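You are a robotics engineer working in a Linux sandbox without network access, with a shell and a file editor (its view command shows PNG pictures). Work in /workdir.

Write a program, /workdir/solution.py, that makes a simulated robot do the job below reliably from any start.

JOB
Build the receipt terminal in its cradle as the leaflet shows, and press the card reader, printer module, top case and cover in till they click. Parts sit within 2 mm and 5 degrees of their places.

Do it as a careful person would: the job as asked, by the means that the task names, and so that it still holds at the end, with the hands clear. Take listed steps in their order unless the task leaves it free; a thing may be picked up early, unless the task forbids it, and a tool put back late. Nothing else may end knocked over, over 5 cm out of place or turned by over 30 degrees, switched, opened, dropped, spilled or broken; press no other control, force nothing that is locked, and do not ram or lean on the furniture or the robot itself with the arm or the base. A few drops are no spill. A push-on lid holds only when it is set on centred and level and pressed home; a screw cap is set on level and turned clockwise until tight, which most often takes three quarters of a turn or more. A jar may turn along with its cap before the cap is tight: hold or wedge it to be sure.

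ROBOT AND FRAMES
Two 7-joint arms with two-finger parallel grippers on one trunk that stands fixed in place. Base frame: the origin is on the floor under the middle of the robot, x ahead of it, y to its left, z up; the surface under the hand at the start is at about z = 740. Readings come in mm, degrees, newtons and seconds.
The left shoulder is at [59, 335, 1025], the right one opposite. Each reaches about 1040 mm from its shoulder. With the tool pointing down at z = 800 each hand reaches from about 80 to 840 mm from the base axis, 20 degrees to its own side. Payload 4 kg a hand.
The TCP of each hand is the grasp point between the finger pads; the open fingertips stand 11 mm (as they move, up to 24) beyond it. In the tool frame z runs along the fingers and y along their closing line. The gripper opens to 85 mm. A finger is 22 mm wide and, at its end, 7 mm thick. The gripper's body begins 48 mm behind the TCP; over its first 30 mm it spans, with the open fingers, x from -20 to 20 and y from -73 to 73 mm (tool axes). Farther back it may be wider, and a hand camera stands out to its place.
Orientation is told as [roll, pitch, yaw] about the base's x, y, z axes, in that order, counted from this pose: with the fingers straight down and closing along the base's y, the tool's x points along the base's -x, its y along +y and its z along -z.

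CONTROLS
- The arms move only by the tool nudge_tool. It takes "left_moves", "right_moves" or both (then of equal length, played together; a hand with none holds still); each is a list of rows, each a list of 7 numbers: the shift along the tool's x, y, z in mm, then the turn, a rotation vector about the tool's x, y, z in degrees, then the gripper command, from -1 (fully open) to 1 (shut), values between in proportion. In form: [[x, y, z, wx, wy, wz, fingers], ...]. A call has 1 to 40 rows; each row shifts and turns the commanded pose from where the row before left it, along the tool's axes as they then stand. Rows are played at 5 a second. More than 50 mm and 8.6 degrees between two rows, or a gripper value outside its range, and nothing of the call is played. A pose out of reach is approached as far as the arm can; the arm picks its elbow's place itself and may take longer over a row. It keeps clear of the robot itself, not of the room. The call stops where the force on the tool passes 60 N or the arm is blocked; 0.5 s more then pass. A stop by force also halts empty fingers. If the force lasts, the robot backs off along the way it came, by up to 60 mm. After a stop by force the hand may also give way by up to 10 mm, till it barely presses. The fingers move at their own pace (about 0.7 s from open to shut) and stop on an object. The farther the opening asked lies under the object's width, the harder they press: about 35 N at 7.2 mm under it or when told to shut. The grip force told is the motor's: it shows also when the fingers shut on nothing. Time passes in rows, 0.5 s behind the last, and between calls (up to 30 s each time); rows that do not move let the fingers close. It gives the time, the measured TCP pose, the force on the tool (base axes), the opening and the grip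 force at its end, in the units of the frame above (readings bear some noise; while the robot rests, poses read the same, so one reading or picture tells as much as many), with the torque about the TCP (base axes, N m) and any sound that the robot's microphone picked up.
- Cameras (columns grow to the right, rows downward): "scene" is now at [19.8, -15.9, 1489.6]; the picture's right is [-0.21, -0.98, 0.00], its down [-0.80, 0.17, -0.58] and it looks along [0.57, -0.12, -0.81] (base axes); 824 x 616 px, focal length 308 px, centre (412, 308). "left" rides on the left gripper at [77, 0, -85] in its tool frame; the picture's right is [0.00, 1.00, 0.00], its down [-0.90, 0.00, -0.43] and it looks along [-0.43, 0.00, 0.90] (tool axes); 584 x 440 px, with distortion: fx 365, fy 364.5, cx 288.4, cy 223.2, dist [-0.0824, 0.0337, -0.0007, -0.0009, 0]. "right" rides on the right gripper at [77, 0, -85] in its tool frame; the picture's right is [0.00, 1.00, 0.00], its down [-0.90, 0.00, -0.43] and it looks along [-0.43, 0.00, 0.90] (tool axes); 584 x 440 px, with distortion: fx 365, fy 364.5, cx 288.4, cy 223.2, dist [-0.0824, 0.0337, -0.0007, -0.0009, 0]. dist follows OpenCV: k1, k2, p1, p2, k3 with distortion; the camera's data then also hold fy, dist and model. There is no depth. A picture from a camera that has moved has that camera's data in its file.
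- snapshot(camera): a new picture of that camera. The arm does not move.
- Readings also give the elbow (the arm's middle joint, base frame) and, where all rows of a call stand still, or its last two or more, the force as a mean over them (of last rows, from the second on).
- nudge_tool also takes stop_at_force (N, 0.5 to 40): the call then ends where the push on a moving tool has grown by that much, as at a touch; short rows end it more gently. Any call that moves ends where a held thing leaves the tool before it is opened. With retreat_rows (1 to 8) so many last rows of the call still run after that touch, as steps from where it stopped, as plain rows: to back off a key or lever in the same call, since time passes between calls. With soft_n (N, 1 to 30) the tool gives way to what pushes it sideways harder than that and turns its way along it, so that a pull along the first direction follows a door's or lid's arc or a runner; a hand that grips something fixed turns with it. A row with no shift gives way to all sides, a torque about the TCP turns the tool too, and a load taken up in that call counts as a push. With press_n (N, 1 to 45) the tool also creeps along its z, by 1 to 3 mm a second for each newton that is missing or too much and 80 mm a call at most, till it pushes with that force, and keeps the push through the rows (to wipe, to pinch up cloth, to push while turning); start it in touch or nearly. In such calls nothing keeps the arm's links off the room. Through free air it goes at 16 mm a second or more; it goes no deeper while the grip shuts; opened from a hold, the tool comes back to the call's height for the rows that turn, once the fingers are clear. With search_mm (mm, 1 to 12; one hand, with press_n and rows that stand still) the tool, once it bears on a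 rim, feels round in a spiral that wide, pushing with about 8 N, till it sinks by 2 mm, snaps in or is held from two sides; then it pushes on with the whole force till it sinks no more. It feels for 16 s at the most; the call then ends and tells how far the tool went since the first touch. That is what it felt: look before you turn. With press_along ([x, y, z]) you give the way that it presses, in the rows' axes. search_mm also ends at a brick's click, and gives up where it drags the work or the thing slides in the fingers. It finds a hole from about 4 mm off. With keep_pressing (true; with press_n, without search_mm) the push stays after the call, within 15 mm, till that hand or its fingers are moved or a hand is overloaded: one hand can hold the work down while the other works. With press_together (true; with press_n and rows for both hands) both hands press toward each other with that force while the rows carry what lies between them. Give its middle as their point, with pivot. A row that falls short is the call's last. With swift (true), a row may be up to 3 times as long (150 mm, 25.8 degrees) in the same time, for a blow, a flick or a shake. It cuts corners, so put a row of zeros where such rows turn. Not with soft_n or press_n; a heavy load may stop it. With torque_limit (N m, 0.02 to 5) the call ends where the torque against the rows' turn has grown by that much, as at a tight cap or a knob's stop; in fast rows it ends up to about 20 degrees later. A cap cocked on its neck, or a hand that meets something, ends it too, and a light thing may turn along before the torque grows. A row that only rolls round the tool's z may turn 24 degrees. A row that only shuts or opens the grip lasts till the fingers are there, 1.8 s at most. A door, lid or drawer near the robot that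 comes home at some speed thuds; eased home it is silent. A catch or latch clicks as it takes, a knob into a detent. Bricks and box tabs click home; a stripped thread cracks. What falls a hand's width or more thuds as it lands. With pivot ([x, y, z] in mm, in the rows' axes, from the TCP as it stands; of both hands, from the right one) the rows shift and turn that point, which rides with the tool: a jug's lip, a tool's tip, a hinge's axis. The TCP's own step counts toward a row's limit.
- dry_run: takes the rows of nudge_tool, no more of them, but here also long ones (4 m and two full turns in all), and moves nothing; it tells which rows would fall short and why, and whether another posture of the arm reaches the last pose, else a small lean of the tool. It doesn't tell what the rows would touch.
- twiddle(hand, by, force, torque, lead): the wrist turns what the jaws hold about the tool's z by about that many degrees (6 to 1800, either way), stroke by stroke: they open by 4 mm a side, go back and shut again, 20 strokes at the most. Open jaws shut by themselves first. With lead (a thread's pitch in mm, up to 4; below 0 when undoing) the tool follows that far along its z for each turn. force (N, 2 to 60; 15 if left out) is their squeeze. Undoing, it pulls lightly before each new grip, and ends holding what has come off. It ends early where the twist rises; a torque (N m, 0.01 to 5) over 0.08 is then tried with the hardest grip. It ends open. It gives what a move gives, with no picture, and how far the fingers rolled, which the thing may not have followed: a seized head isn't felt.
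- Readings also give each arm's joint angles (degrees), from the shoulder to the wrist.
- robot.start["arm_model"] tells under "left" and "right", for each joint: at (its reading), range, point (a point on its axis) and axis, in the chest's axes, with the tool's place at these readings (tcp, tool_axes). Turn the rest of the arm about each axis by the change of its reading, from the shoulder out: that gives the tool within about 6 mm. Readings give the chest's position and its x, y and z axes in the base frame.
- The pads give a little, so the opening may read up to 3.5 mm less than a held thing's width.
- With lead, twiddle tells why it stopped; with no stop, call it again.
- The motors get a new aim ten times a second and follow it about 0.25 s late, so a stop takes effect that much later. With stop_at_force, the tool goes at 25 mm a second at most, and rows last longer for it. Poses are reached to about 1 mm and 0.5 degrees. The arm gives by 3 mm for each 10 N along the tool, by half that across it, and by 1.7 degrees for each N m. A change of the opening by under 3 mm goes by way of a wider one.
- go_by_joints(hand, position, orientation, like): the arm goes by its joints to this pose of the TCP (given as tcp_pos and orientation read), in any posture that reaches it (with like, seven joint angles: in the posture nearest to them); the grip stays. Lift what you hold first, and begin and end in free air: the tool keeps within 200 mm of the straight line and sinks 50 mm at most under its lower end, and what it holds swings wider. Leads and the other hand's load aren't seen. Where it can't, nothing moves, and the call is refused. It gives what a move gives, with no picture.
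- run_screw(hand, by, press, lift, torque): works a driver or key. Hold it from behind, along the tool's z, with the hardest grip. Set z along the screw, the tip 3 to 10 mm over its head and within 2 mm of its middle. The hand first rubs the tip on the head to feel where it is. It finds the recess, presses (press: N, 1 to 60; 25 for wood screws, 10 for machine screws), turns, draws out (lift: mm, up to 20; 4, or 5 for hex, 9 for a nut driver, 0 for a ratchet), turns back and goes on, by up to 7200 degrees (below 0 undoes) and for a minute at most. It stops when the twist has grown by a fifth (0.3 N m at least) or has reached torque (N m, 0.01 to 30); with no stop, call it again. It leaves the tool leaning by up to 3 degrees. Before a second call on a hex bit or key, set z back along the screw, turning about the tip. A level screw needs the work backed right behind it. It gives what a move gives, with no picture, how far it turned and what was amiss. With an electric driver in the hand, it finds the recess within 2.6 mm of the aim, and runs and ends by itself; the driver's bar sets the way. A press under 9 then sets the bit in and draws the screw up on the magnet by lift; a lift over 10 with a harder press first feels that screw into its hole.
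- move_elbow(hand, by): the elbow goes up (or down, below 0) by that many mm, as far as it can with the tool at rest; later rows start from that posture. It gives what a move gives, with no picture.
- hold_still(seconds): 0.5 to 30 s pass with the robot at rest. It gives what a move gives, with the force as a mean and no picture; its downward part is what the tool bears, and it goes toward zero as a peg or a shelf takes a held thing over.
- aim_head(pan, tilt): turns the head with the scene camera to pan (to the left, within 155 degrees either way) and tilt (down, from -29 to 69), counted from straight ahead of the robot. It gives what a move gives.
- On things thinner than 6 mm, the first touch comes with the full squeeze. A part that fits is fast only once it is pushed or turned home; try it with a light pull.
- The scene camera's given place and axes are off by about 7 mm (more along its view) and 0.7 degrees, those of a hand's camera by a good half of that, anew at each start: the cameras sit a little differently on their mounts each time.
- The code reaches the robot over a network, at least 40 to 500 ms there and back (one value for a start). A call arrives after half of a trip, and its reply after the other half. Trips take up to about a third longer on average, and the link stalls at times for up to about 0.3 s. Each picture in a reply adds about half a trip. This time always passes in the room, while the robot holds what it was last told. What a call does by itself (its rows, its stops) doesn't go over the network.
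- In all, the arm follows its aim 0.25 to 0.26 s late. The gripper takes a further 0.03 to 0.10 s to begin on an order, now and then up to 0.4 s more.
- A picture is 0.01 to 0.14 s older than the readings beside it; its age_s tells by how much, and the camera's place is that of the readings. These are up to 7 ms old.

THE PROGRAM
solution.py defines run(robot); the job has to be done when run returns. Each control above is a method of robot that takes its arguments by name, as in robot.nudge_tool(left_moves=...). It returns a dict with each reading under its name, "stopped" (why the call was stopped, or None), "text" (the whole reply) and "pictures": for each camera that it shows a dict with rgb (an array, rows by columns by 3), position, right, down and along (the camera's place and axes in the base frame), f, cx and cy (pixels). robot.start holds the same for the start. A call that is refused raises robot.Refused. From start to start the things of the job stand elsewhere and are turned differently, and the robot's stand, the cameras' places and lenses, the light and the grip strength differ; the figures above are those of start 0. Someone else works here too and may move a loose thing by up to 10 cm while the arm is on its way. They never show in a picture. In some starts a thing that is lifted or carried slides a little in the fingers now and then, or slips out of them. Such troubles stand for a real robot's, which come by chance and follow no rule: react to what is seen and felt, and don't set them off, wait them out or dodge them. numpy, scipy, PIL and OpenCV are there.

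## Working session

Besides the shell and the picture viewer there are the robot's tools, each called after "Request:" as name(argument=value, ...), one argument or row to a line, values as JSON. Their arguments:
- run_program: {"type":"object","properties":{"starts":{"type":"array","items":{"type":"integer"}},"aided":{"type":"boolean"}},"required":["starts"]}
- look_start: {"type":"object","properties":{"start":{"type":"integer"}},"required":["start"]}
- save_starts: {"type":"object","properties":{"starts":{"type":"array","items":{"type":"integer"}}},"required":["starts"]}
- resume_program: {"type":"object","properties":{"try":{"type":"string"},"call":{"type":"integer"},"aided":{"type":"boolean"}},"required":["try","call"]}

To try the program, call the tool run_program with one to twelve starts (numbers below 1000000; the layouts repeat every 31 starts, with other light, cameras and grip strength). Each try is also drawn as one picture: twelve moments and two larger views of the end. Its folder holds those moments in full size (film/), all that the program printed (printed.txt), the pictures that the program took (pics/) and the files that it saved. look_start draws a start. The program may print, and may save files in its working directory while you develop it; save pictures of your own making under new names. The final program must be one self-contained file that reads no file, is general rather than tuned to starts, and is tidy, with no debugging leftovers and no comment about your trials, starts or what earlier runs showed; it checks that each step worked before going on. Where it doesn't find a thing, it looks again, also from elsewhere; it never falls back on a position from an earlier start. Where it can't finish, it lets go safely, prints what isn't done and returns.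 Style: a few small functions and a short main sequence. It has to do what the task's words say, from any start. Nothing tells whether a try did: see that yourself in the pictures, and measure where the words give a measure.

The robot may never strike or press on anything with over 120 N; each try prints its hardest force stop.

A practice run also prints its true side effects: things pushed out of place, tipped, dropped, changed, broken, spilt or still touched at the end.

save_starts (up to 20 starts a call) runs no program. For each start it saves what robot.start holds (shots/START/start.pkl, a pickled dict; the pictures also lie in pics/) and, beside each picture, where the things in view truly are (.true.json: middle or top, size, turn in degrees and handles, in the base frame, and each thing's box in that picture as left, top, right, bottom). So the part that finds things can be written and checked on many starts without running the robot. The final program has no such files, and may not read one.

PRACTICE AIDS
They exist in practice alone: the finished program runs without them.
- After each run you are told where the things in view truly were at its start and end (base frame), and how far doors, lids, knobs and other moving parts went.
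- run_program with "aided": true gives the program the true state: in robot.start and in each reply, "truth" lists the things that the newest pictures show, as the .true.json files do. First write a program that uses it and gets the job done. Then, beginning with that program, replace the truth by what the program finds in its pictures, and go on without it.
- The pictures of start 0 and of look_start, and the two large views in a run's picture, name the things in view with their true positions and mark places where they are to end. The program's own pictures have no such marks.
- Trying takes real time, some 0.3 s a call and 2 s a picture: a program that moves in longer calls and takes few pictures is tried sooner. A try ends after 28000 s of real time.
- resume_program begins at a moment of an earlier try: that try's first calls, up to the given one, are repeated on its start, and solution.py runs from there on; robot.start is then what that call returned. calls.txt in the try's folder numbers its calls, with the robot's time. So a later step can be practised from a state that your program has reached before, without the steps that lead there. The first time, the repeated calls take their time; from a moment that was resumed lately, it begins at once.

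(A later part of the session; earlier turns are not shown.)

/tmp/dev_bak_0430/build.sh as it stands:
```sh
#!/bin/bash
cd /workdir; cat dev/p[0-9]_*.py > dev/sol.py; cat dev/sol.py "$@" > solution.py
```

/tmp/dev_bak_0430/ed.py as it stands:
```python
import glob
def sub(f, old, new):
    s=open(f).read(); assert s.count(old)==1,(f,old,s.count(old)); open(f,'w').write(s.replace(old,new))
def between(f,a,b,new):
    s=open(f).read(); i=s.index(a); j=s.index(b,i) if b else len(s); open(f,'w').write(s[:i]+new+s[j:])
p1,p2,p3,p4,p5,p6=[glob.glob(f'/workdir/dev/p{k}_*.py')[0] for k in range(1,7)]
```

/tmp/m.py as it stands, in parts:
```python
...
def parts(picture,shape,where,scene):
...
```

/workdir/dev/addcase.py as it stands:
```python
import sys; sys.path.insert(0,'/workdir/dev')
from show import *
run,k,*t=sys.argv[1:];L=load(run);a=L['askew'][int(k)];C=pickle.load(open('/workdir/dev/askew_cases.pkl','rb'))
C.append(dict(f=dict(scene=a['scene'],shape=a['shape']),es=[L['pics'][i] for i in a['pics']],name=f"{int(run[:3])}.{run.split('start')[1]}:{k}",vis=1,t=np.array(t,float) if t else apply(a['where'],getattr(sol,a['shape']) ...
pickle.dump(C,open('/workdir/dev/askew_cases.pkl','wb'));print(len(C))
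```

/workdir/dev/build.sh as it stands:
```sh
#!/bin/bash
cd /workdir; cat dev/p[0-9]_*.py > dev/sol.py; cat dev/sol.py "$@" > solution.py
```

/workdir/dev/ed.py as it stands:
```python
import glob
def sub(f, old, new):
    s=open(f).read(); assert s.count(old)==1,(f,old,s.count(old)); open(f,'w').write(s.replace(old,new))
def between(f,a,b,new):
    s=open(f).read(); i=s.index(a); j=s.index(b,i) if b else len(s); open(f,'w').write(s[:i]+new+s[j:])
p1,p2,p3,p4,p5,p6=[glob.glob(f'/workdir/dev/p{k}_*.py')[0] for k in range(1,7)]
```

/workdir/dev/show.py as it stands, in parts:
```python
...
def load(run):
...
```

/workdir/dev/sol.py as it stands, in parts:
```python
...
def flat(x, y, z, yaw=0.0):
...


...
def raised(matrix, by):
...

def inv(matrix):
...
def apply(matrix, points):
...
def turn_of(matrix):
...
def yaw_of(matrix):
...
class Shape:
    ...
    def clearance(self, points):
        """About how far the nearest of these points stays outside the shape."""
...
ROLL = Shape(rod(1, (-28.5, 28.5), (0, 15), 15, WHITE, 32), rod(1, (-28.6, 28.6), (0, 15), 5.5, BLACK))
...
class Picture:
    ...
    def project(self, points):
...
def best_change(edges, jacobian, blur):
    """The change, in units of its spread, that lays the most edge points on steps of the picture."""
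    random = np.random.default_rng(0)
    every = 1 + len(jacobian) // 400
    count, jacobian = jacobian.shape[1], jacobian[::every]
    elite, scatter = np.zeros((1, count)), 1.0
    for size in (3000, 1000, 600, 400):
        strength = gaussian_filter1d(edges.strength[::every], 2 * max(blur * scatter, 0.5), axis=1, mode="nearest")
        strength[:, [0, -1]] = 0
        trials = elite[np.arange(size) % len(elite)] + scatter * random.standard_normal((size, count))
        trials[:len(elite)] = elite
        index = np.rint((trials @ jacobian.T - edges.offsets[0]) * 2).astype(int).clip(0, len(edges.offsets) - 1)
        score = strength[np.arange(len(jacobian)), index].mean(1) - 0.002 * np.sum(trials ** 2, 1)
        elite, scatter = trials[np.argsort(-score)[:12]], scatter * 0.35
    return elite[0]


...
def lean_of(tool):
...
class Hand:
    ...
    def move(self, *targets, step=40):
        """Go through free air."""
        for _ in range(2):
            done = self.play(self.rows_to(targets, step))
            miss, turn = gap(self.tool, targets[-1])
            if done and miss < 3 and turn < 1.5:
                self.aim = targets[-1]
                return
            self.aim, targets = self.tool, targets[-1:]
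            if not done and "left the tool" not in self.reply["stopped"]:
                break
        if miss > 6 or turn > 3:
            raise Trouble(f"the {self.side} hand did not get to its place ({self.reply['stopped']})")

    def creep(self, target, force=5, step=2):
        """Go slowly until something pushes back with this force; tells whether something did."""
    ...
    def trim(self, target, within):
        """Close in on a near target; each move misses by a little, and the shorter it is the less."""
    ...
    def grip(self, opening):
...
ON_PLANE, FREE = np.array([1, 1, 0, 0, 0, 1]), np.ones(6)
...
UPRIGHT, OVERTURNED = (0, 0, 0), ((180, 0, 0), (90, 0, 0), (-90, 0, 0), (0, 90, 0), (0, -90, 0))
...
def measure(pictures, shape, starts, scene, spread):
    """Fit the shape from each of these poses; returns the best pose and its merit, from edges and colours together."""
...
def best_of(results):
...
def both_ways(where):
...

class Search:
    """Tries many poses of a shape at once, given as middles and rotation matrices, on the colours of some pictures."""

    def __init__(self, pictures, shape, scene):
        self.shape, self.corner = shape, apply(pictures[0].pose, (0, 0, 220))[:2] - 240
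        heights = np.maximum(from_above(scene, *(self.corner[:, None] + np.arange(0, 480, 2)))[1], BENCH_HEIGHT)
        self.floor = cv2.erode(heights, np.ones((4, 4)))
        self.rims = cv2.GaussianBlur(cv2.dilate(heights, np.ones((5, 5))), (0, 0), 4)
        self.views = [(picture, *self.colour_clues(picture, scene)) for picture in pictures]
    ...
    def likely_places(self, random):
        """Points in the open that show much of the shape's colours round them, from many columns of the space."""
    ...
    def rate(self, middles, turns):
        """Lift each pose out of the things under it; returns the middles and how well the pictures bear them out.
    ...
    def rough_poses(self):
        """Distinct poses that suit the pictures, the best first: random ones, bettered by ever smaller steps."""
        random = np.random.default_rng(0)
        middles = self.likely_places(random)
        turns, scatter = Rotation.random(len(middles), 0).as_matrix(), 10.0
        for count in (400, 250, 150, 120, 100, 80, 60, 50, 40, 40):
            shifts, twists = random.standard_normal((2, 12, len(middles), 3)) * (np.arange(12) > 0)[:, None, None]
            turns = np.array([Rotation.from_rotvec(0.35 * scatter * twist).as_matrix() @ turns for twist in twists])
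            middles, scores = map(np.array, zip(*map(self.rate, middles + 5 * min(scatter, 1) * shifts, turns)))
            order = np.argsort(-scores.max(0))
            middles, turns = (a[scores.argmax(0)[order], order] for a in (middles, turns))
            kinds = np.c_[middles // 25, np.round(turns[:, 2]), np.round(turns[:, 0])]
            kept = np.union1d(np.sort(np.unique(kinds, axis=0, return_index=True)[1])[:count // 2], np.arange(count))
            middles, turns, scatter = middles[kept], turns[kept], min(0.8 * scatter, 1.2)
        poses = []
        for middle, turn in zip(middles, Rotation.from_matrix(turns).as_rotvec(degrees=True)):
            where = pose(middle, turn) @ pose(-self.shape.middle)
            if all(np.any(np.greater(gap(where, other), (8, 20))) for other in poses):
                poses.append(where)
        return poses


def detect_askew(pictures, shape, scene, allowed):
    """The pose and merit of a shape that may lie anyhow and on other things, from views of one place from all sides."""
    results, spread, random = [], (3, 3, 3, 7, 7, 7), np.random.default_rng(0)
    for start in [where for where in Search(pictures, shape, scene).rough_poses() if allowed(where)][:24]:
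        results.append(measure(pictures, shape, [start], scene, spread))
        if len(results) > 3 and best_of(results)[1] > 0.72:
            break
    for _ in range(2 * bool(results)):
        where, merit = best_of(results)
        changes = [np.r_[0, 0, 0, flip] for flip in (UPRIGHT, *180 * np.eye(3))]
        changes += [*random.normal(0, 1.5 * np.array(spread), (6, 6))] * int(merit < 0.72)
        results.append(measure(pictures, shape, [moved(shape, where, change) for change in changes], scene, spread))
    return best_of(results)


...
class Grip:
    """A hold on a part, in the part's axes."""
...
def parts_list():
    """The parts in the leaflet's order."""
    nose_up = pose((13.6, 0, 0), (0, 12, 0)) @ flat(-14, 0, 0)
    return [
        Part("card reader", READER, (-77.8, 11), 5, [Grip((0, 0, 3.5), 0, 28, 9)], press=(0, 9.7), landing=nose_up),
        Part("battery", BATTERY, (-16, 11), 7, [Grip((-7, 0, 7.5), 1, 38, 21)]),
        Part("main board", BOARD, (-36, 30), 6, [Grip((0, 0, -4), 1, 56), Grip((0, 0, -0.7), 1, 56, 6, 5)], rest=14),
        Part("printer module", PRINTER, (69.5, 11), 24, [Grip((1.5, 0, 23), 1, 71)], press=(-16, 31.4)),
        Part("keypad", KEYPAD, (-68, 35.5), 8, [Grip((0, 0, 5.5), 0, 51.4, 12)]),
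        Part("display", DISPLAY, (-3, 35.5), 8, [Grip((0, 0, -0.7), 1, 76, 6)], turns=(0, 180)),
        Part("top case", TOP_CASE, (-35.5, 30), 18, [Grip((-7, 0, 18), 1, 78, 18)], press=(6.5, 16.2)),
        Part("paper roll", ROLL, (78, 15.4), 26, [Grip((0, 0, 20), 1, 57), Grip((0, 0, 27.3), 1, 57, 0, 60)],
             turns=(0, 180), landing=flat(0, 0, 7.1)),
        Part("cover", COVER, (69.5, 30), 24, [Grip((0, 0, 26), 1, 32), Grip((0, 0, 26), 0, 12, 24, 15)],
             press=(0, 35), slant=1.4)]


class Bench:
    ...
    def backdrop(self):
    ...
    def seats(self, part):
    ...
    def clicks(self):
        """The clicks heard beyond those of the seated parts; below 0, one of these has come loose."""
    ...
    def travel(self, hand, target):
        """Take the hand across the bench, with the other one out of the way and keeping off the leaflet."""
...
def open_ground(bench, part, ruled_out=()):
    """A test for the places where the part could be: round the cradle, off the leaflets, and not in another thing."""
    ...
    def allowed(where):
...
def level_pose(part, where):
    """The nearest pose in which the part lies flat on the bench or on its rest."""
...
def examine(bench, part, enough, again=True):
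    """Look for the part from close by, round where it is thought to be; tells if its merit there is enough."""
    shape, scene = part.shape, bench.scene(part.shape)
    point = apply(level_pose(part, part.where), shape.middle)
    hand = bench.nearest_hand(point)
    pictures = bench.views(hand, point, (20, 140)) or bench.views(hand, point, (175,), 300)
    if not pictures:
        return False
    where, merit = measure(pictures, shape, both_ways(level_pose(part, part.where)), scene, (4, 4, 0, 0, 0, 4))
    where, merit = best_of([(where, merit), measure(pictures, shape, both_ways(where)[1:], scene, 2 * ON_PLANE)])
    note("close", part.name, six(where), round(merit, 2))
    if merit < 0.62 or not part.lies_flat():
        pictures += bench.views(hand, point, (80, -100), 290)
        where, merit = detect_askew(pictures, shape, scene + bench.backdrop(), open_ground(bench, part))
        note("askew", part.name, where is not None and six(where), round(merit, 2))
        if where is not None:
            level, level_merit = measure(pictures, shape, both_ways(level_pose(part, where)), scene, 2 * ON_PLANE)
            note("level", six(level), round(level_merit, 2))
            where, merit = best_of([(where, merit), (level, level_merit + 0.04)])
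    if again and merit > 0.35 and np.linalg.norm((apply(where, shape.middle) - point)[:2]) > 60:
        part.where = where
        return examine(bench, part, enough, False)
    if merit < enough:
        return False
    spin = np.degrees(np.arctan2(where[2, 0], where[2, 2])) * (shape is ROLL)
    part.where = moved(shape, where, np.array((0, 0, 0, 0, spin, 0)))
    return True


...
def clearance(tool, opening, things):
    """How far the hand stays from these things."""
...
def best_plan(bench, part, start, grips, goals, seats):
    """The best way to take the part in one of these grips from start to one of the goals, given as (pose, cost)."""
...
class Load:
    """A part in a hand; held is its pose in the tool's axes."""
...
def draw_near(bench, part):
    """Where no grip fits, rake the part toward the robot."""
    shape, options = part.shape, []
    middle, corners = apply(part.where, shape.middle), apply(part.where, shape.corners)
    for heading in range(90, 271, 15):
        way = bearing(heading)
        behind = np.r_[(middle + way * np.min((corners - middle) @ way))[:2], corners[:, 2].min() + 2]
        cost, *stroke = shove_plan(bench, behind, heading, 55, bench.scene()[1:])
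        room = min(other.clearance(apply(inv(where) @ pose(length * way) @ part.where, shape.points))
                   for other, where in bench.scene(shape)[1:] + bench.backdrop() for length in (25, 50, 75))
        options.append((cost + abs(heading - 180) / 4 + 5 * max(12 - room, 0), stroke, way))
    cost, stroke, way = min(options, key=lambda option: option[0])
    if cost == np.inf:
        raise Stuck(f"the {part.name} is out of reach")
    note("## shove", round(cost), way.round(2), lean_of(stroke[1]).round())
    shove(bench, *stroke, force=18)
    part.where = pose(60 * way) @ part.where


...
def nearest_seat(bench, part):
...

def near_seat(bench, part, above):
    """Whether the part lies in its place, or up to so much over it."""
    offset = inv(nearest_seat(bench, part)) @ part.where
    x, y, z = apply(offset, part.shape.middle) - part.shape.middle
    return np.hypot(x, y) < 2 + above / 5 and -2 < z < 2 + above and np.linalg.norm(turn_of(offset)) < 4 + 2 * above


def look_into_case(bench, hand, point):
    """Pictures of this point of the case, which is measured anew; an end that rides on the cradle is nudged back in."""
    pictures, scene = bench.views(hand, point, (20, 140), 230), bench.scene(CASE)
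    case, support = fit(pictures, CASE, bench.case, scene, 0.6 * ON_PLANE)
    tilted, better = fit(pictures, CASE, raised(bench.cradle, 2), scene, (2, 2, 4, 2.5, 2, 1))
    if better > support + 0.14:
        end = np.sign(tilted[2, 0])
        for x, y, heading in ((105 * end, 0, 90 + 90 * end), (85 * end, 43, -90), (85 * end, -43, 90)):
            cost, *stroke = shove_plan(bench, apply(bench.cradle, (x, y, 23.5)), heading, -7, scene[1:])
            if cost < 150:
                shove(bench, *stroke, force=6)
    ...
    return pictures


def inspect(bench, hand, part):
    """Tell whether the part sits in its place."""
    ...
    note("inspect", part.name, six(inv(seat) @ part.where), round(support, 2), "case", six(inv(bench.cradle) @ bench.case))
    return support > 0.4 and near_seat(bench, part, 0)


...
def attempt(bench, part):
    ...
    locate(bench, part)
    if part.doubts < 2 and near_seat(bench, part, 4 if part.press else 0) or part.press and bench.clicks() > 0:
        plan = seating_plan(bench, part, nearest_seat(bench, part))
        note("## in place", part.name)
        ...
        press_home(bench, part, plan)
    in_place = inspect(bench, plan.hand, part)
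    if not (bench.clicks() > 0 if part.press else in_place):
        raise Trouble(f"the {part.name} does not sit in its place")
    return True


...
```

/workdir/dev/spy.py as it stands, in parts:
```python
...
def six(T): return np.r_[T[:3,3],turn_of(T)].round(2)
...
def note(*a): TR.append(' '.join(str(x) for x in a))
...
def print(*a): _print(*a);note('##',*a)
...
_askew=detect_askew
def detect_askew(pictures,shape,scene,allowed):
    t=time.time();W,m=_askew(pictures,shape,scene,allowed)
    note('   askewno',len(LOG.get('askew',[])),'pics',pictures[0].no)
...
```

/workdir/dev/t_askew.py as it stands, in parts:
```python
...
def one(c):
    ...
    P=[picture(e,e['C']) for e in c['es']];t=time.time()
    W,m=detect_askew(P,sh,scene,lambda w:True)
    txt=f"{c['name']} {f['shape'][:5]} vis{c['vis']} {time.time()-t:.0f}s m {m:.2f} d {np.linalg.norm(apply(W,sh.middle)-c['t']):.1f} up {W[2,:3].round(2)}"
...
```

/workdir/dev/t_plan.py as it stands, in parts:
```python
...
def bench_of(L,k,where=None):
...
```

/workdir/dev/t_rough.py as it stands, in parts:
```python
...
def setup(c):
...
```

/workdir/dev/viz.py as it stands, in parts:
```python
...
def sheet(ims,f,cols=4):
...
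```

Request:
run_program(
  starts=[75,76,78,80,82,86],
)

```text
start 75: the program ran to its end; ended at 3274 s after 1418 calls; force stops 0; side effects: none; picture: runs/031_start75/film.png
truly, at the start (base frame, mm): green battery middle [487.0, 99.0, 749.0], turned 21.0 degrees; main board middle [618.0, 147.0, 757.0], turned -69.0 degrees; keypad middle [456.0, -15.0, 746.0], turned -124.0 degrees; display middle [618.0, -175.0, 745.0], turned -111.0 degrees; small paper roll middle [841.0, 211.0, 755.0], turned 23.0 degrees; card reader middle [593.0, 247.0, 745.0], turned 70.0 degrees; terminal printer module middle [742.0, 113.0, 756.0], turned 7.0 degrees; top case middle [657.0, -339.0, 756.0], turned 141.0 degrees; printer cover middle [760.0, -172.0, 757.0], turned -81.0 degrees; bottom case middle [645.0, -40.0, 765.0], turned -90.0 degrees; board rest middle [618.0, 147.0, 747.0], turned 19.0 degrees; roll rest middle [750.0, 230.0, 744.0], turned 0.0 degrees
truly, at the end (base frame, mm): keypad middle [578.0, -40.0, 782.0], turned -90.0 degrees; display middle [643.0, -40.0, 781.0], turned -89.0 degrees; small paper roll middle [724.0, -40.0, 770.0], turned 90.0 degrees; terminal printer module middle [715.0, -39.0, 767.0], turned -90.0 degrees; top case middle [610.0, -40.0, 786.0], turned -90.0 degrees; printer cover middle [819.0, 21.0, 759.0], turned -90.0 degrees; module nest middle [605.0, -575.0, 750.0], turned -86.0 degrees; board rest middle [618.0, 147.0, 747.0], turned 19.0 degrees; bare printer module middle [728.0, -620.0, 756.0], turned 82.0 degrees
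Starting again: dropped on purpose.
Starting again: dropped on purpose.
Starting again: the battery has slipped out.
Starting again: the battery is not where it was.
Starting again: dropped on purpose.
Starting again: dropped on purpose.
Starting again: dropped on purpose.
Starting again: dropped on purpose.
Starting again: the display is not in the fingers.
Starting again: dropped on purpose.
Starting again: the top case has slipped out.
Starting again: dropped on purpose.
Starting again: dropped on purpose.
Starting again: the cover has slipped out.
Starting again: the cover has slipped out.
Stopped: the cover did not go in. Not done: cover.

start 76: the program ran to its end; ended at 2374 s after 1079 calls; force stops 0; side effects: none; picture: runs/031_start76/film.png
truly, at the start (base frame, mm): green battery middle [588.0, 350.0, 749.0], turned 121.0 degrees; main board middle [625.0, 243.0, 757.0], turned -81.0 degrees; keypad middle [461.0, 69.0, 746.0], turned -81.0 degrees; display middle [501.0, -140.0, 745.0], turned 73.0 degrees; small paper roll middle [764.0, 209.0, 755.0], turned -6.0 degrees; card reader middle [483.0, 183.0, 745.0], turned -68.0 degrees; terminal printer module middle [669.0, 119.0, 756.0], turned -141.0 degrees; top case middle [514.0, -266.0, 756.0], turned 68.0 degrees; printer cover middle [661.0, -135.0, 757.0], turned -108.0 degrees; bottom case middle [645.0, 10.0, 765.0], turned -90.0 degrees; board rest middle [625.0, 243.0, 747.0], turned 7.0 degrees; roll rest middle [750.0, 280.0, 744.0], turned 0.0 degrees; terminal leaflet middle [928.0, 32.0, 873.0], turned -90.0 degrees
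truly, at the end (base frame, mm): keypad middle [576.0, 10.0, 782.0], turned -90.0 degrees; display middle [641.0, 10.0, 781.0], turned 90.0 degrees; top case middle [609.0, 10.0, 786.0], turned -90.0 degrees; printer cover middle [714.0, 10.0, 788.0], turned -90.0 degrees; module nest middle [605.0, -525.0, 750.0], turned -86.0 degrees; board rest middle [625.0, 243.0, 747.0], turned 7.0 degrees; bare printer module middle [728.0, -570.0, 756.0], turned 82.0 degrees; roll rest middle [750.0, 280.0, 744.0], turned 0.0 degrees
Starting again: dropped on purpose.
Starting again: dropped on purpose.
Starting again: dropped on purpose.
Starting again: the printer module is not where it was.
Starting again: dropped on purpose.
Starting again: dropped on purpose.
Starting again: dropped on purpose.
Starting again: dropped on purpose.
Starting again: dropped on purpose.
Starting again: the paper roll has slipped out.
Starting again: dropped on purpose.
The terminal is built.

start 78: the program ran to its end; ended at 1891 s after 972 calls; force stops 0; side effects: none; picture: runs/031_start78/film.png
truly, at the start (base frame, mm): green battery middle [713.0, 69.0, 749.0], turned -103.0 degrees; main board middle [517.0, 116.0, 757.0], turned -58.0 degrees; keypad middle [388.0, -137.0, 746.0], turned -172.0 degrees; display middle [581.0, -171.0, 745.0], turned -141.0 degrees; small paper roll middle [682.0, 130.0, 755.0], turned 6.0 degrees; card reader middle [637.0, 192.0, 745.0], turned 117.0 degrees; terminal printer module middle [804.0, 235.0, 756.0], turned 74.0 degrees; top case middle [662.0, -322.0, 756.0], turned 118.0 degrees; printer cover middle [695.0, -171.0, 757.0], turned -79.0 degrees; bottom case middle [595.0, -40.0, 765.0], turned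 -90.0 degrees; roll rest middle [700.0, 230.0, 744.0], turned 0.0 degrees
truly, at the end (base frame, mm): keypad middle [528.0, -39.0, 782.0], turned -90.0 degrees; display middle [592.0, -39.0, 781.0], turned -90.0 degrees; small paper roll middle [674.0, -40.0, 770.0], turned 90.0 degrees; top case middle [560.0, -39.0, 786.0], turned -90.0 degrees; printer cover middle [665.0, -39.0, 788.0], turned -89.0 degrees; module nest middle [555.0, -575.0, 750.0], turned -86.0 degrees; bare printer module middle [678.0, -620.0, 756.0], turned 82.0 degrees; board rest middle [517.0, 116.0, 747.0], turned 30.0 degrees; roll rest middle [700.0, 230.0, 744.0], turned 0.0 degrees
Starting again: dropped on purpose.
Starting again: dropped on purpose.
Starting again: dropped on purpose.
Starting again: dropped on purpose.
Starting again: dropped on purpose.
Starting again: dropped on purpose.
Starting again: dropped on purpose.
Starting again: dropped on purpose.
Starting again: dropped on purpose.
The terminal is built.

start 80: the program ran to its end; ended at 1735 s after 909 calls; force stops 0; side effects: none; picture: runs/031_start80/film.png
truly, at the start (base frame, mm): green battery middle [529.0, 94.0, 749.0], turned 123.0 degrees; main board middle [565.0, 175.0, 757.0], turned -88.0 degrees; keypad middle [422.0, -166.0, 746.0], turned -39.0 degrees; display middle [558.0, -186.0, 745.0], turned -131.0 degrees; small paper roll middle [530.0, 308.0, 755.0], turned -147.0 degrees; card reader middle [368.0, -38.0, 745.0], turned 74.0 degrees; terminal printer module middle [718.0, 140.0, 756.0], turned -157.0 degrees; top case middle [511.0, -345.0, 756.0], turned -79.0 degrees; printer cover middle [683.0, -269.0, 757.0], turned 120.0 degrees; board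 rest middle [565.0, 175.0, 747.0], turned 0.0 degrees; roll rest middle [700.0, 230.0, 744.0], turned 0.0 degrees; bottom case middle [595.0, -40.0, 765.0], turned -90.0 degrees; yellow display cloth middle [815.0, 415.0, 754.0]
truly, at the end (base frame, mm): keypad middle [526.0, -39.0, 782.0], turned -90.0 degrees; display middle [591.0, -40.0, 781.0], turned 91.0 degrees; top case middle [559.0, -40.0, 786.0], turned -90.0 degrees; printer cover middle [664.0, -40.0, 788.0], turned -90.0 degrees; module nest middle [555.0, -575.0, 750.0], turned -86.0 degrees; board rest middle [565.0, 175.0, 747.0], turned 0.0 degrees; bare printer module middle [678.0, -620.0, 756.0], turned 82.0 degrees; roll rest middle [700.0, 230.0, 744.0], turned 0.0 degrees
Starting again: dropped on purpose.
Starting again: dropped on purpose.
Starting again: dropped on purpose.
Starting again: dropped on purpose.
Starting again: dropped on purpose.
Starting again: dropped on purpose.
Starting again: dropped on purpose.
Starting again: dropped on purpose.
Starting again: dropped on purpose.
The terminal is built.

start 82: the program ran to its end; ended at 647 s after 300 calls; force stops 0; side effects: none; picture: runs/031_start82/film.png
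truly, at the start (base frame, mm): green battery middle [597.0, 308.0, 749.0], turned -73.0 degrees; main board middle [581.0, 133.0, 757.0], turned -73.0 degrees; keypad middle [569.0, -129.0, 746.0], turned 173.0 degrees; display middle [709.0, -132.0, 745.0], turned -100.0 degrees; small paper roll middle [696.0, 356.0, 755.0], turned 36.0 degrees; card reader middle [531.0, -16.0, 745.0], turned 99.0 degrees; terminal printer module middle [708.0, 215.0, 756.0], turned 171.0 degrees; top case middle [631.0, -305.0, 756.0], turned -79.0 degrees; printer cover middle [806.0, -156.0, 757.0], turned -79.0 degrees; bottom case middle [695.0, 10.0, 765.0], turned -90.0 degrees; board rest middle [581.0, 133.0, 747.0], turned 15.0 degrees
truly, at the end (base frame, mm): green battery middle [597.0, 308.0, 749.0], turned -73.0 degrees; main board middle [581.0, 133.0, 757.0], turned -73.0 degrees; keypad middle [569.0, -129.0, 746.0], turned 173.0 degrees; display middle [709.0, -132.0, 745.0], turned -100.0 degrees; small paper roll middle [696.0, 356.0, 755.0], turned 36.0 degrees; card reader middle [617.0, 11.0, 757.0], turned -90.0 degrees; terminal printer module middle [708.0, 215.0, 756.0], turned 171.0 degrees; top case middle [631.0, -305.0, 756.0], turned -79.0 degrees; printer cover middle [806.0, -156.0, 757.0], turned -79.0 degrees; module nest middle [655.0, -525.0, 750.0], turned -86.0 degrees
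Starting again: the card reader is not in the fingers.
Starting again: dropped on purpose.
Stopped: the card reader is not to be seen. Not done: card reader, battery, main board, printer module, keypad, display, top case, paper roll, cover.

start 86: the program ran to its end; ended at 2469 s after 1122 calls; force stops 0; side effects: none; picture: runs/031_start86/film.png
truly, at the start (base frame, mm): green battery middle [757.0, -157.0, 749.0], turned 21.0 degrees; main board middle [505.0, 100.0, 757.0], turned -57.0 degrees; keypad middle [485.0, -159.0, 746.0], turned 86.0 degrees; display middle [656.0, -150.0, 745.0], turned -69.0 degrees; small paper roll middle [641.0, 82.0, 755.0], turned 145.0 degrees; card reader middle [478.0, -78.0, 745.0], turned -155.0 degrees; terminal printer module middle [697.0, 317.0, 756.0], turned 149.0 degrees; top case middle [604.0, -298.0, 756.0], turned 53.0 degrees; printer cover middle [741.0, -298.0, 757.0], turned 94.0 degrees; bottom case middle [645.0, -40.0, 765.0], turned -90.0 degrees; roll rest middle [750.0, 230.0, 744.0], turned 0.0 degrees
truly, at the end (base frame, mm): keypad middle [577.0, -39.0, 782.0], turned -90.0 degrees; display middle [642.0, -40.0, 781.0], turned 90.0 degrees; small paper roll middle [723.0, -43.0, 770.0], turned 90.0 degrees; terminal printer module middle [715.0, -40.0, 767.0], turned -90.0 degrees; top case middle [610.0, -40.0, 786.0], turned -90.0 degrees; printer cover middle [741.0, -298.0, 757.0], turned 94.0 degrees; module nest middle [605.0, -575.0, 750.0], turned -86.0 degrees; board rest middle [505.0, 100.0, 747.0], turned 31.0 degrees; bare printer module middle [728.0, -620.0, 756.0], turned 82.0 degrees
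Starting again: dropped on purpose.
Starting again: dropped on purpose.
Starting again: dropped on purpose.
Starting again: dropped on purpose.
Starting again: dropped on purpose.
Starting again: the display is not in the fingers.
Starting again: dropped on purpose.
Starting again: dropped on purpose.
Starting again: dropped on purpose.
Starting again: the paper roll does not sit in its place.
Starting again: the paper roll is not in the fingers.
Starting again: the paper roll is not in the fingers.
Starting again: the paper roll is not in the fingers.
Starting again: the paper roll is not in the fingers.
Starting again: the fingers met something at the paper roll.
Starting again: the fingers met something at the paper roll.
Starting again: the fingers met something at the paper roll.
Starting again: the fingers met something at the paper roll.
Starting again: the fingers met something at the paper roll.
Starting again: the fingers met something at the paper roll.
Stopped: the paper roll did not go in. Not done: paper roll, cover.
```

```bash
cd /workdir; bash dev/sum.sh 031_start75 | cut -c1-300 | sed -n '/^cover/,$p'; bash dev/sum.sh 031_start82 | cut -c1-400;  bash dev/sum.sh 031_start86 | cut -c1-300 | sed -n '/^paper/,$p'; grep -h "roll rest" runs/031*/trace.txt
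```

```text
cover r8 
  ## DROP cover 24 #15p240 ASKEW(710.1,-19.1,784.4,-0.9,2.5,17.3 m0.89) lv0.09
cover r27 STAGE [0 0 26] 1 [2. -9. 0.] [0. -12. 0.] [414.7 0.28 740. 0. 0. 0. ]
cover r8  I(-0.2,-0.6,0.2 t0.3 s0.94 c0.8,0.0)
  ## Starting again: the cover has slipped out. #16p253 ASKEW(616.5,-23.9,793.8,0.5,12.9,-0.4 m0.86) lv0.0
cover r24 STAGE [0 0 26] 1 [0. 5. -0.] [0. -8. 0.] [414.7 0.28 740. 0. 0. 0. ] SLID(0.8,0.1,-3.8,0.1,-0.9,0.1 s0.85)
cover r8  I(-0.1,-0.5,0.1 t0.1 s0.95 c0.7,0.2)
  ## Starting again: the cover has slipped out. #17p266 ASKEW(811.4,-47.1,777.1,0.0,163.3,-0.6 m0.84) lv0.38 #18p270 ASKEW(810.8,-47.0,777.2,-0.0,162.9,-0.3 m0.78) lv0.39
  ## draw near cover
  ## shove 75 [0. 1. 0.] [15. -18. 0.]
  close cover [815.98 18.46 740. 0. 0. -0.19] 0.46 #19p274 ASKEW(811.5,18.2,777.0,0.5,159.4,-0.0 m0.78) lv0.38
  ## draw near cover
  ## shove 77 [-0. -1. 0.] [-15. -18. 0.] #20p278 ASKEW(811.5,-48.2,776.7,-0.1,159.0,0.3 m0.78) lv0.38
  ## draw near cover
  ## shove 77 [0. 1. 0.] [15. -18. 0.]
  close cover [816.27 18.93 740. 0. 0. 0.27] 0.48 #21p282 ASKEW(811.6,18.4,777.0,0.1,159.1,-0.1 m0.78) lv0.37
  ## draw near cover
  ## shove 76 [-0. -1. 0.] [-15. -18. 0.]
  close cover [816. -47.39 740. 0. 0. 0.24] 0.47 #22p286 ASKEW(811.3,-47.3,776.9,-0.6,158.9,0.2 m0.79) lv0.38
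  ## draw near cover
  ## shove 76 [0. 1. 0.] [15. -18. 0.] #23p290 ASKEW(811.6,19.9,777.1,0.3,159.5,0.0 m0.77) lv0.35
  ## draw near cover
  ## shove 76 [-0. -1. 0.] [-15. -18. 0.]
  close cover [815.5 -45.93 740. 0. 0. 0.65] 0.47 #24p294 ASKEW(811.2,-45.6,776.8,-1.4,159.9,-0.2 m0.78) lv0.38
  ## draw near cover
  ## shove 77 [0. 1. 0.] [15. -18. 0.]
  ## Stopped: the cover did not go in. Not done: cover.
== 031_start82

card l8 
  ## Starting again: the card reader is not in the fingers. #0p24 ASKEW(457.7,29.7,740.6,-0.6,1.2,-159.3 m0.88) lv0.88
card l18 
  ## DROP card reader 5 #1p34 ASKEW(569.0,-128.6,744.6,-4.3,4.6,84.2 m-0.01) lv0.0
  spotted card reader [956.03 259.77 740. 0. 0. 92.68] 0.55 #2p46 ASKEW(908.4,253.4,762.0,0.7,-0.7,-124.8 m0.33) lv0.2 #3p49 ASKEW(567.2,-138.6,743.9,-1.1,4.6,82.1 m-0.0) lv0.0
  spotted card reader [1003.95 261.75 740. 0. 0. 93.62] 0.44 #4p61 ASKEW(942.5,255.1,742.5,-28.8,27.9,89.2 m0.27) lv0.3 #5p63 ASKEW(814.0,-173.9,814.4,52.7,-32.5,29.8 m0.49) lv0.0 #6p67 ASKEW(940.2,-243.3,749.2,3.3,-1.1,-3.8 m0.26) lv0.21
  spotted card reader [901.3 254.75 740. 0. 0. 84.34] 0.45
  ## Stopped: the card reader is not to be seen. Not done: card reader, battery, main board, printer module, keypad, display, top case, paper roll, cover.
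paper r9 
  ## DROP paper roll 1 #8p178 ASKEW(721.6,-42.6,755.9,3.8,0.6,179.7 m0.88) lv0.45
  ## in place paper roll I(0.3,2.5,0.6 t0.8 s0.84 c-0.3,-0.7)
  ## Starting again: the paper roll does not sit in its place. #9p184 ASKEW(737.2,-42.6,771.7,-0.8,-92.3,0.2 m0.83) lv0.32
paper r183 STAGE [0 0 20] 1 [-1. -12. 0.] [0. -12. 0.] [434.75 0.24 740. 0. 0. 0. ]
  ## Starting again: the paper roll is not in the fingers. I(0.0,0.3,0.1 t0.2 s0.85 c0.7,0.3) F(0.2) P P I(-1.3,-0.0,-0.4 t2.2 s0.58 c0.8,0.3) F(-1.8)! #10p194 ASKEW(723.1,-41.4,756.0,1.9,0.9,179.7 m0.86) lv0.43
paper r195 STAGE [0 0 20] 1 [-1. -12. 0.] [0. 12. -0.] [434.75 0.24 740. 0. 0. 0. ]
  ## Starting again: the paper roll is not in the fingers. #11p200 ASKEW(724.5,-41.9,755.9,-0.5,-3.8,-0.4 m0.87) lv0.47
paper r254 STAGE [0 0 20] 1 [-1. -12. 0.] [0. -12. 0.] [434.75 0.24 740. 0. 0. 0. ]
  ## Starting again: the paper roll is not in the fingers. #12p206 ASKEW(722.5,-41.6,756.0,-0.3,3.5,-0.2 m0.84) lv0.46
paper r346 STAGE [0 0 20] 1 [-0. -12. 0.] [0. -12. 0.] [434.75 0.24 740. 0. 0. 0. ]
  ## Starting again: the paper roll is not in the fingers. #13p212 ASKEW(708.3,-41.4,771.7,130.6,0.6,123.4 m0.85) lv0.41
paper r470 STAGE [-0. 0. 9.] 1 [-0. -8. 0.] [0. 8. -0.] [434.75 0.24 740. 0. 0. 0. ]
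  ## Starting again: the fingers met something at the paper roll. #14p217 ASKEW(723.7,-41.8,755.8,-0.4,-1.6,-0.0 m0.89) lv0.45
paper r485 STAGE [0. 0. 12.5] 1 [-0. -15. 0.] [0. -15. 0.] [434.75 0.24 740. 0. 0. 0. ]
  ## Starting again: the fingers met something at the paper roll. #15p222 ASKEW(723.6,-42.1,756.2,-0.4,-1.9,-0.1 m0.88) lv0.44
paper r467 STAGE [-9. 0. 9.] 1 [-0. -7. 0.] [0. -8. 0.] [434.75 0.24 740. 0. 0. 0. ]
  ## Starting again: the fingers met something at the paper roll. #16p227 ASKEW(722.5,-42.2,755.9,-0.4,2.0,-0.1 m0.86) lv0.47
paper r469 STAGE [-9. 0. 12.5] 1 [-0. -7. 0.] [0. -8. 0.] [434.75 0.24 740. 0. 0. 0. ]
  ## Starting again: the fingers met something at the paper roll. #17p232 ASKEW(722.8,-42.3,755.9,2.3,0.6,179.9 m0.87) lv0.44
paper r463 STAGE [9. 0. 9.] 1 [-0. -7. 0.] [0. 8. -0.] [434.75 0.24 740. 0. 0. 0. ]
  ## Starting again: the fingers met something at the paper roll. #18p237 ASKEW(722.2,-42.6,756.1,4.2,0.6,179.8 m0.85) lv0.44
paper l457 STAGE [-0. 0. 12.5] 1 [-0. -30. 0.] [-15. 26. 0.] [434.75 0.24 740. 0. 0. 30. ]
  ## Starting again: the fingers met something at the paper roll.
  ## Stopped: the paper roll did not go in. Not done: paper roll, cover.
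roll rest [105.36 270.18   0.     0.     0.     0.04] 0.95
roll rest [ 104.9   270.38    0.     -0.     -0.   -179.84] 0.91
roll rest [105.54 269.68   0.     0.     0.   179.76] 0.91
roll rest [105.88 270.38   0.     0.     0.    -0.19] 0.87
roll rest [105.19 270.03   0.     0.     0.     0.01] 0.96
roll rest [ 105.65  269.6     0.     -0.     -0.   -179.68] 0.94
```

```bash
cd /workdir && bash dev/build.sh dev/spy.py; python dev/addcase.py 031_start82 1 617 11 757; python dev/addcase.py 031_start82 3 617 11 757; cat > /tmp/e.py <<'P'
import sys; sys.path.insert(0,'/workdir/dev')
from t_rough import *
ims=[]
for c in C:
  if c['name'] in('31.82:1',):
    P,sh,scene=setup(c);S=Search(P,sh,scene);W,m=measure(P,sh,[flat(617,11,752)],scene,(2,2,2,4,4,4));print(six(W),m,len(P))
    sc=lambda W:S.rate(apply(W,sh.middle)[None],W[None,:3,:3])[1][0]
    print(sc(W));pts=S.likely_places(np.random.default_rng(0));print(np.sort(np.linalg.norm(pts-c['t'],axis=1))[[0,10,50]])
    for r in S.rough_poses()[:6]: print(apply(r,sh.middle).round(),r[2,:3].round(2),round(yaw_of(r)),round(sc(r)))
    for p,cl,d in S.views:
        m=(p.project(c['t'])/2).astype(int);w=np.s_[max(m[1]-50,0):m[1]+50,max(m[0]-50,0):m[0]+50]
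        for a in (p.rgb[::2,::2],np.dstack([128+50*cl[1]]*3),np.dstack([128+50*cl[4]]*3)):
            ims.append(cv2.resize(a[w].clip(0,255).astype(np.uint8),(300,300)))
sheet(ims,'/workdir/v/a.png',6)
P
python /tmp/e.py
```

```text
32
33
[616.71  10.78 752.8    0.    -0.42   0.25] 0.8308274315199231 4
1817.7165609628075
[ 3.55710764  9.04505278 11.90012274]
[ 571. -126.  760.] [-0.19  0.08 -0.98] 79 974
[ 571. -125.  760.] [ 0.11 -0.07 -0.99] -83 965
[ 569. -124.  761.] [ 0.28 -0.09 -0.96] -101 888
[ 570. -127.  761.] [-0.02 -0.14 -0.99] 67 832
[ 573. -129.  759.] [ 0.06  0.05 -1.  ] 93 828
[ 570. -127.  759.] [ 0.01  0.12 -0.99] -66 750
```

View /workdir/v/a.png

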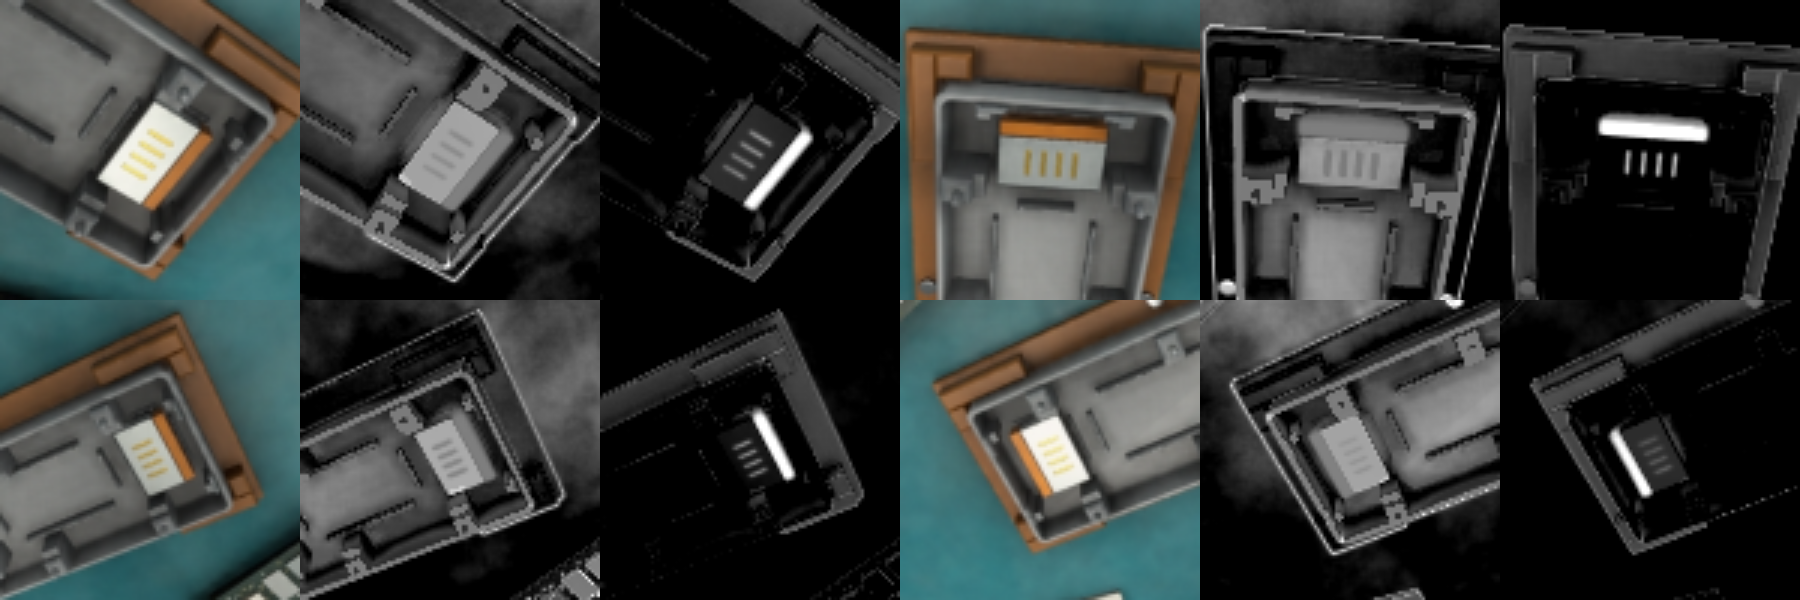

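```bash
cd /workdir && PYTHONPATH=dev python - <<'P'
from ed import *
between(p4,'        random = np.random.default_rng(0)\n        middles = self.likely','        poses = []\n','''        random = np.random.default_rng(0)
        middles = np.tile(self.likely_places(random), (12, 1, 1))
        turns = np.array([likely_turns(random, len(brood)) for brood in middles])
        for count, scatter in zip((400, 250, 150, 120, 100, 80, 60, 50, 40, 40), 0.8 ** np.arange(10)):
            middles, scores = map(np.array, zip(*map(self.rate, middles, turns)))
            order = np.argsort(-scores.max(0))
            middles, turns = (a[scores.argmax(0)[order], order] for a in (middles, turns))
            kinds = np.c_[middles // 25, np.round(turns[:, 2]), np.round(turns[:, 0])]
            kept = np.union1d(np.sort(np.unique(kinds, axis=0, return_index=True)[1])[:count // 2], np.arange(count))
            shifts, twists = random.normal(0, scatter, (2, 12, len(kept), 3)) * (np.arange(12) > 0)[:, None, None]
            middles = middles[kept] + 5 * shifts
            turns = np.array([Rotation.from_rotvec(0.35 * twist).as_matrix() @ turns[kept] for twist in twists])
''')
sub(p4,'zip(middles, Rotation.from_matrix(turns)','zip(middles[0], Rotation.from_matrix(turns[0])')
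sub(p4,'class Search:','''def likely_turns(random, count):
    """Random rotation matrices of a thing that lies roughly on a face, most often on its underside or its top."""
    faces = random.choice([*[UPRIGHT] * 4, OVERTURNED[0], *OVERTURNED], count)
    tilts, yaws = random.normal(0, 18, (count, 3)), np.outer(random.uniform(0, 360, count), (0, 0, 1))
    yaws, tilts, faces = (Rotation.from_rotvec(turn, degrees=True) for turn in (yaws, tilts, faces))
    return (yaws * tilts * faces).as_matrix()


class Search:''')
sub(p4,'def detect_askew(pictures, shape, scene, allowed):','def detect_askew(pictures, shape, scene, allowed, guesses=()):')
sub(p4,'''    for start in [where for where in Search(pictures, shape, scene).rough_poses() if allowed(where)][:24]:
''','''    for start in [*guesses, *filter(allowed, Search(pictures, shape, scene).rough_poses())][:24]:
''')
sub(p4,'if len(results) > 3 and best_of(results)[1] > 0.72:','if len(results) > 4 and best_of(results)[1] > 0.72:')
sub(p4,'''    for _ in range(2 * bool(results)):''','''    for _ in range(2):''')
sub(p4,'allowed, guesses=()):','allowed, guess):')
sub(p4,'[*guesses, *filter','[guess, *filter')
between(p5,'        where, merit = detect_askew(pictures','    if again and','''        seat = raised(bench.seats(part)[0], 1.5)
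        where, merit = detect_askew(pictures, shape, scene + bench.backdrop(), open_ground(bench, part), seat)
        note("askew", part.name, six(where), round(merit, 2))
        level, level_merit = measure(pictures, shape, both_ways(level_pose(part, where)), scene, 2 * ON_PLANE)
        note("level", six(level), round(level_merit, 2))
        where, merit = best_of([(where, merit), (level, level_merit + 0.04)])
''')
sub(p6,'options.append((cost + abs(heading - 180) / 4 + 5 * max(12 - room, 0), stroke, way))','''distance = np.linalg.norm(middle + 60 * way - stroke[0].shoulder)
        options.append((cost + distance / 2 + 5 * max(12 - room, 0), stroke, way))''')
between(p6,'def near_seat','def look_into_case','''def near_seat(bench, part, above=0, aside=2):
    """Whether the part lies in its place, or up to so much over or beside it."""
    offset = inv(nearest_seat(bench, part)) @ part.where
    x, y, z = apply(offset, part.shape.middle) - part.shape.middle
    return np.hypot(x, y) < aside and -2 < z < 2 + above and np.linalg.norm(turn_of(offset)) < 4 + 2 * above


def centre_roll(bench, part):
    """The roll has play along its axis: close the fingertips to its length round the top of its place."""
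    seat, (grip, *_) = bench.seats(part)[0], part.grips
    grips = [Grip((0, 0, 27.3), 1, grip.width, 0), Grip((6.5, 0, 26), 1, grip.width)]
    plan = best_plan(bench, part, seat, grips, [(seat, 0)], False)
    hand, tool = plan.hand, seat @ plan.tool
    note("## centre", round(plan.cost), plan.grip, lean_of(tool))
    hand.opening = grip.width + 11
    bench.travel(hand, raised(tool, 45))
    hand.move(raised(tool, 8), step=10)
    hand.trim(raised(tool, 8), 0.45)
    hand.creep(tool, force=3, step=1)
    hand.trim(tool, 0.45)
    hand.grip(grip.width - 0.5)
    hand.grip(grip.width + 8)
    hand.move(raised(hand.aim, 45), step=10)


''')
sub(p6,'near_seat(bench, part, 0)\n','near_seat(bench, part)\n')
sub(p6,'''    if part.doubts < 2 and near_seat(bench, part, 4 if part.press else 0) or part.press and bench.clicks() > 0:
''','''    margins = (4, 2.8) if part.press else (0, 4.5) if part.shape is ROLL else ()
    if part.doubts < 2 + (part.shape is ROLL) and near_seat(bench, part, *margins) or part.press and bench.clicks() > 0:
''')
sub(p6,'''    in_place = inspect(bench, plan.hand, part)
''','''    in_place = inspect(bench, plan.hand, part)
    if part.shape is ROLL and near_seat(bench, part, *margins) and not near_seat(bench, part, aside=1.4):
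        centre_roll(bench, part)
        in_place = inspect(bench, plan.hand, part)
''')
sub('dev/spy.py','def detect_askew(pictures,shape,scene,allowed):\n    t=time.time();W,m=_askew(pictures,shape,scene,allowed)','def detect_askew(pictures,shape,scene,*a):\n    t=time.time();W,m=_askew(pictures,shape,scene,*a)')
sub('dev/t_askew.py','lambda w:True)','lambda w:True,flat(400,400,740))')
P
bash dev/build.sh dev/spy.py; cat > /tmp/e.py <<'P'
import sys; sys.path.insert(0,'/workdir/dev')
from t_plan import *
b,part=bench_of(load('031_start86'),8)
for dx in (-50,0,50):
  for dy in (-100,0,100):
    import copy;c=copy.copy(b);T=flat(dx,dy,0);c.cradle,c.case=T@b.cradle,T@b.case;c.parts=[copy.copy(p) for p in b.parts]
    for p in c.parts: p.where=T@p.where
    r=c.parts[7];seat=c.seats(r)[0]
    plan=best_plan(c,r,seat,[Grip((0,0,27.3),1,57,0),Grip((6.5,0,26),1,57)],[(seat,0)],False);t=seat@plan.tool
    print(c.cradle[:2,3].round(),round(plan.cost),plan.hand.side,plan.grip.tips,lean_of(t).round(),clearance(t,63,c.scene(ROLL)[1:]).round(1))
P
python /tmp/e.py; (time python dev/t_askew.py) > /tmp/new2.txt 2>&1 &
```

```text
[ 595. -140.] 68 right (6.5, 0, 26) [ -0. -20.   0.] 2.0
[595. -40.] 68 left (6.5, 0, 26) [ -0. -20.   0.] 2.0
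[595.  60.] 68 left (6.5, 0, 26) [ -0. -20.   0.] 2.0
[ 645. -140.] 68 right (6.5, 0, 26) [ -0. -20.   0.] 2.0
[645. -40.] 68 left (6.5, 0, 26) [ -0. -20.   0.] 2.0
[645.  60.] 68 left (6.5, 0, 26) [ -0. -20.   0.] 2.0
[ 695. -140.] 68 right (6.5, 0, 26) [ -0. -20.   0.] 2.0
[695. -40.] 68 right (6.5, 0, 26) [ -0. -20.   0.] 2.0
[695.  60.] 68 left (6.5, 0, 26) [ -0. -20.   0.] 2.0
```

```bash
cd /workdir && PYTHONPATH=dev python - <<'P'
from ed import *
sub(p5,'Grip((0, 0, 27.3), 1, 57, 0, 60)]','Grip((6.5, 0, 26), 1, 57, 24, 60)]')
sub(p6,'''    seat, (grip, *_) = bench.seats(part)[0], part.grips
    grips = [Grip((0, 0, 27.3), 1, grip.width, 0), Grip((6.5, 0, 26), 1, grip.width)]
    plan = best_plan(bench, part, seat, grips, [(seat, 0)], False)
''','''    seat, grip = bench.seats(part)[0], part.grips[1]
    plan = best_plan(bench, part, seat, [grip], [(seat, 0)], False)
''')
P
cat > dev/offroll.py <<'P'


# ======== development: let the roll go off centre
_release=Load.release
def release(load,away):
    if load.part.shape is ROLL and load.where()[2,3]>750:
        s=1 if int(abs(load.hand.tool[0,3])*10)%2 else -1
        load.hand.trim(flat(0,2.3*s,0)@load.hand.tool,.3);note('## OFF',s)
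    _release(load,away)
Load.release=release
P
sleep 420; cat /tmp/new2.txt
```

```text
14.11:0 READE vis4 18s m 0.85 d 0.5 up [0.01 0.01 1.  ]
14.11:1 BATTE vis4 27s m 0.70 d 0.5 up [ 0.05 -0.99  0.14]
14.6:0 READE vis4 18s m 0.82 d 0.9 up [0.01 0.   1.  ]
15.11:0 READE vis4 19s m 0.80 d 1.2 up [-0.34  0.92 -0.21]
15.18:0 READE vis4 19s m 0.88 d 1.0 up [0.1  0.2  0.97]
15.18:1 BATTE vis4 18s m 0.84 d 0.8 up [-0.12  0.01  0.99]
15.18:3 BOARD vis4 21s m 0.73 d 1.0 up [0.05 0.   1.  ]
15.18:6 PRINT vis4 29s m 0.74 d 1.7 up [0.37 0.63 0.69]
15.18:7 KEYPA vis4 20s m 0.83 d 0.6 up [ 0.01 -0.1   0.99]
15.18:8 DISPL vis4 16s m 0.90 d 0.4 up [-0.01 -0.    1.  ]
15.18:10 DISPL vis3 17s m 0.92 d 0.2 up [ 0.   -0.01  1.  ]
15.6:0 READE vis4 28s m 0.67 d 1.0 up [-0.74  0.15  0.66]
15.6:1 BATTE vis4 17s m 0.82 d 0.7 up [-0.12 -0.01  0.99]
15.6:2 BOARD vis4 23s m 0.78 d 1.1 up [-0.01  0.26  0.96]
15.6:3 PRINT vis4 25s m 0.75 d 0.7 up [-0.2   0.    0.98]
15.6:4 KEYPA vis4 18s m 0.82 d 0.1 up [0.05 0.08 1.  ]
15.6:5 DISPL vis4 13s m 0.84 d 0.8 up [-0.01 -0.    1.  ]
15.6:6 DISPL vis4 18s m 0.82 d 0.9 up [0.01 0.1  1.  ]
15.6:9 TOP_C vis4 34s m 0.82 d 0.4 up [0.01 0.16 0.99]
15.6:11 ROLL vis4 17s m 0.90 d 0.8 up [-0.12  0.51 -0.85]
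15.9:0 READE vis4 23s m 0.61 d 0.8 up [-0.12  0.12 -0.99]
22.69:0 PRINT vis3 12s m 0.75 d 0.7 up [-0.  0.  1.]
29.75:0 READE vis1 25s m 0.66 d 0.2 up [-0.01 -0.17 -0.99]
30.75:8 DISPL vis1 18s m 0.73 d 0.9 up [ 0.   -0.74  0.67]
30.76:2 READE vis1 14s m 0.83 d 0.7 up [ 0.    1.   -0.01]
30.78:1 READE vis1 15s m 0.76 d 0.9 up [1.   0.01 0.01]
30.80:0 READE vis1 25s m 0.55 d 26.2 up [-0.11  0.15 -0.98]
30.76:1 READE vis1 24s m 0.68 d 0.4 up [ 0.12  0.36 -0.93]
30.78:0 READE vis1 24s m 0.64 d 0.1 up [ 0.   -0.28 -0.96]
30.82:0 READE vis1 22s m 0.63 d 0.1 up [-0.09 -0.13 -0.99]
30.82:1 READE vis1 13s m 0.76 d 0.2 up [-1.   -0.    0.01]
31.82:1 READE vis1 15s m 0.83 d 0.8 up [0.01 0.   1.  ]
31.82:3 READE vis1 15s m 0.00 d 445.6 up [0. 0. 1.]

real	5m38.879s
user	9m59.951s
sys	0m54.536s
```

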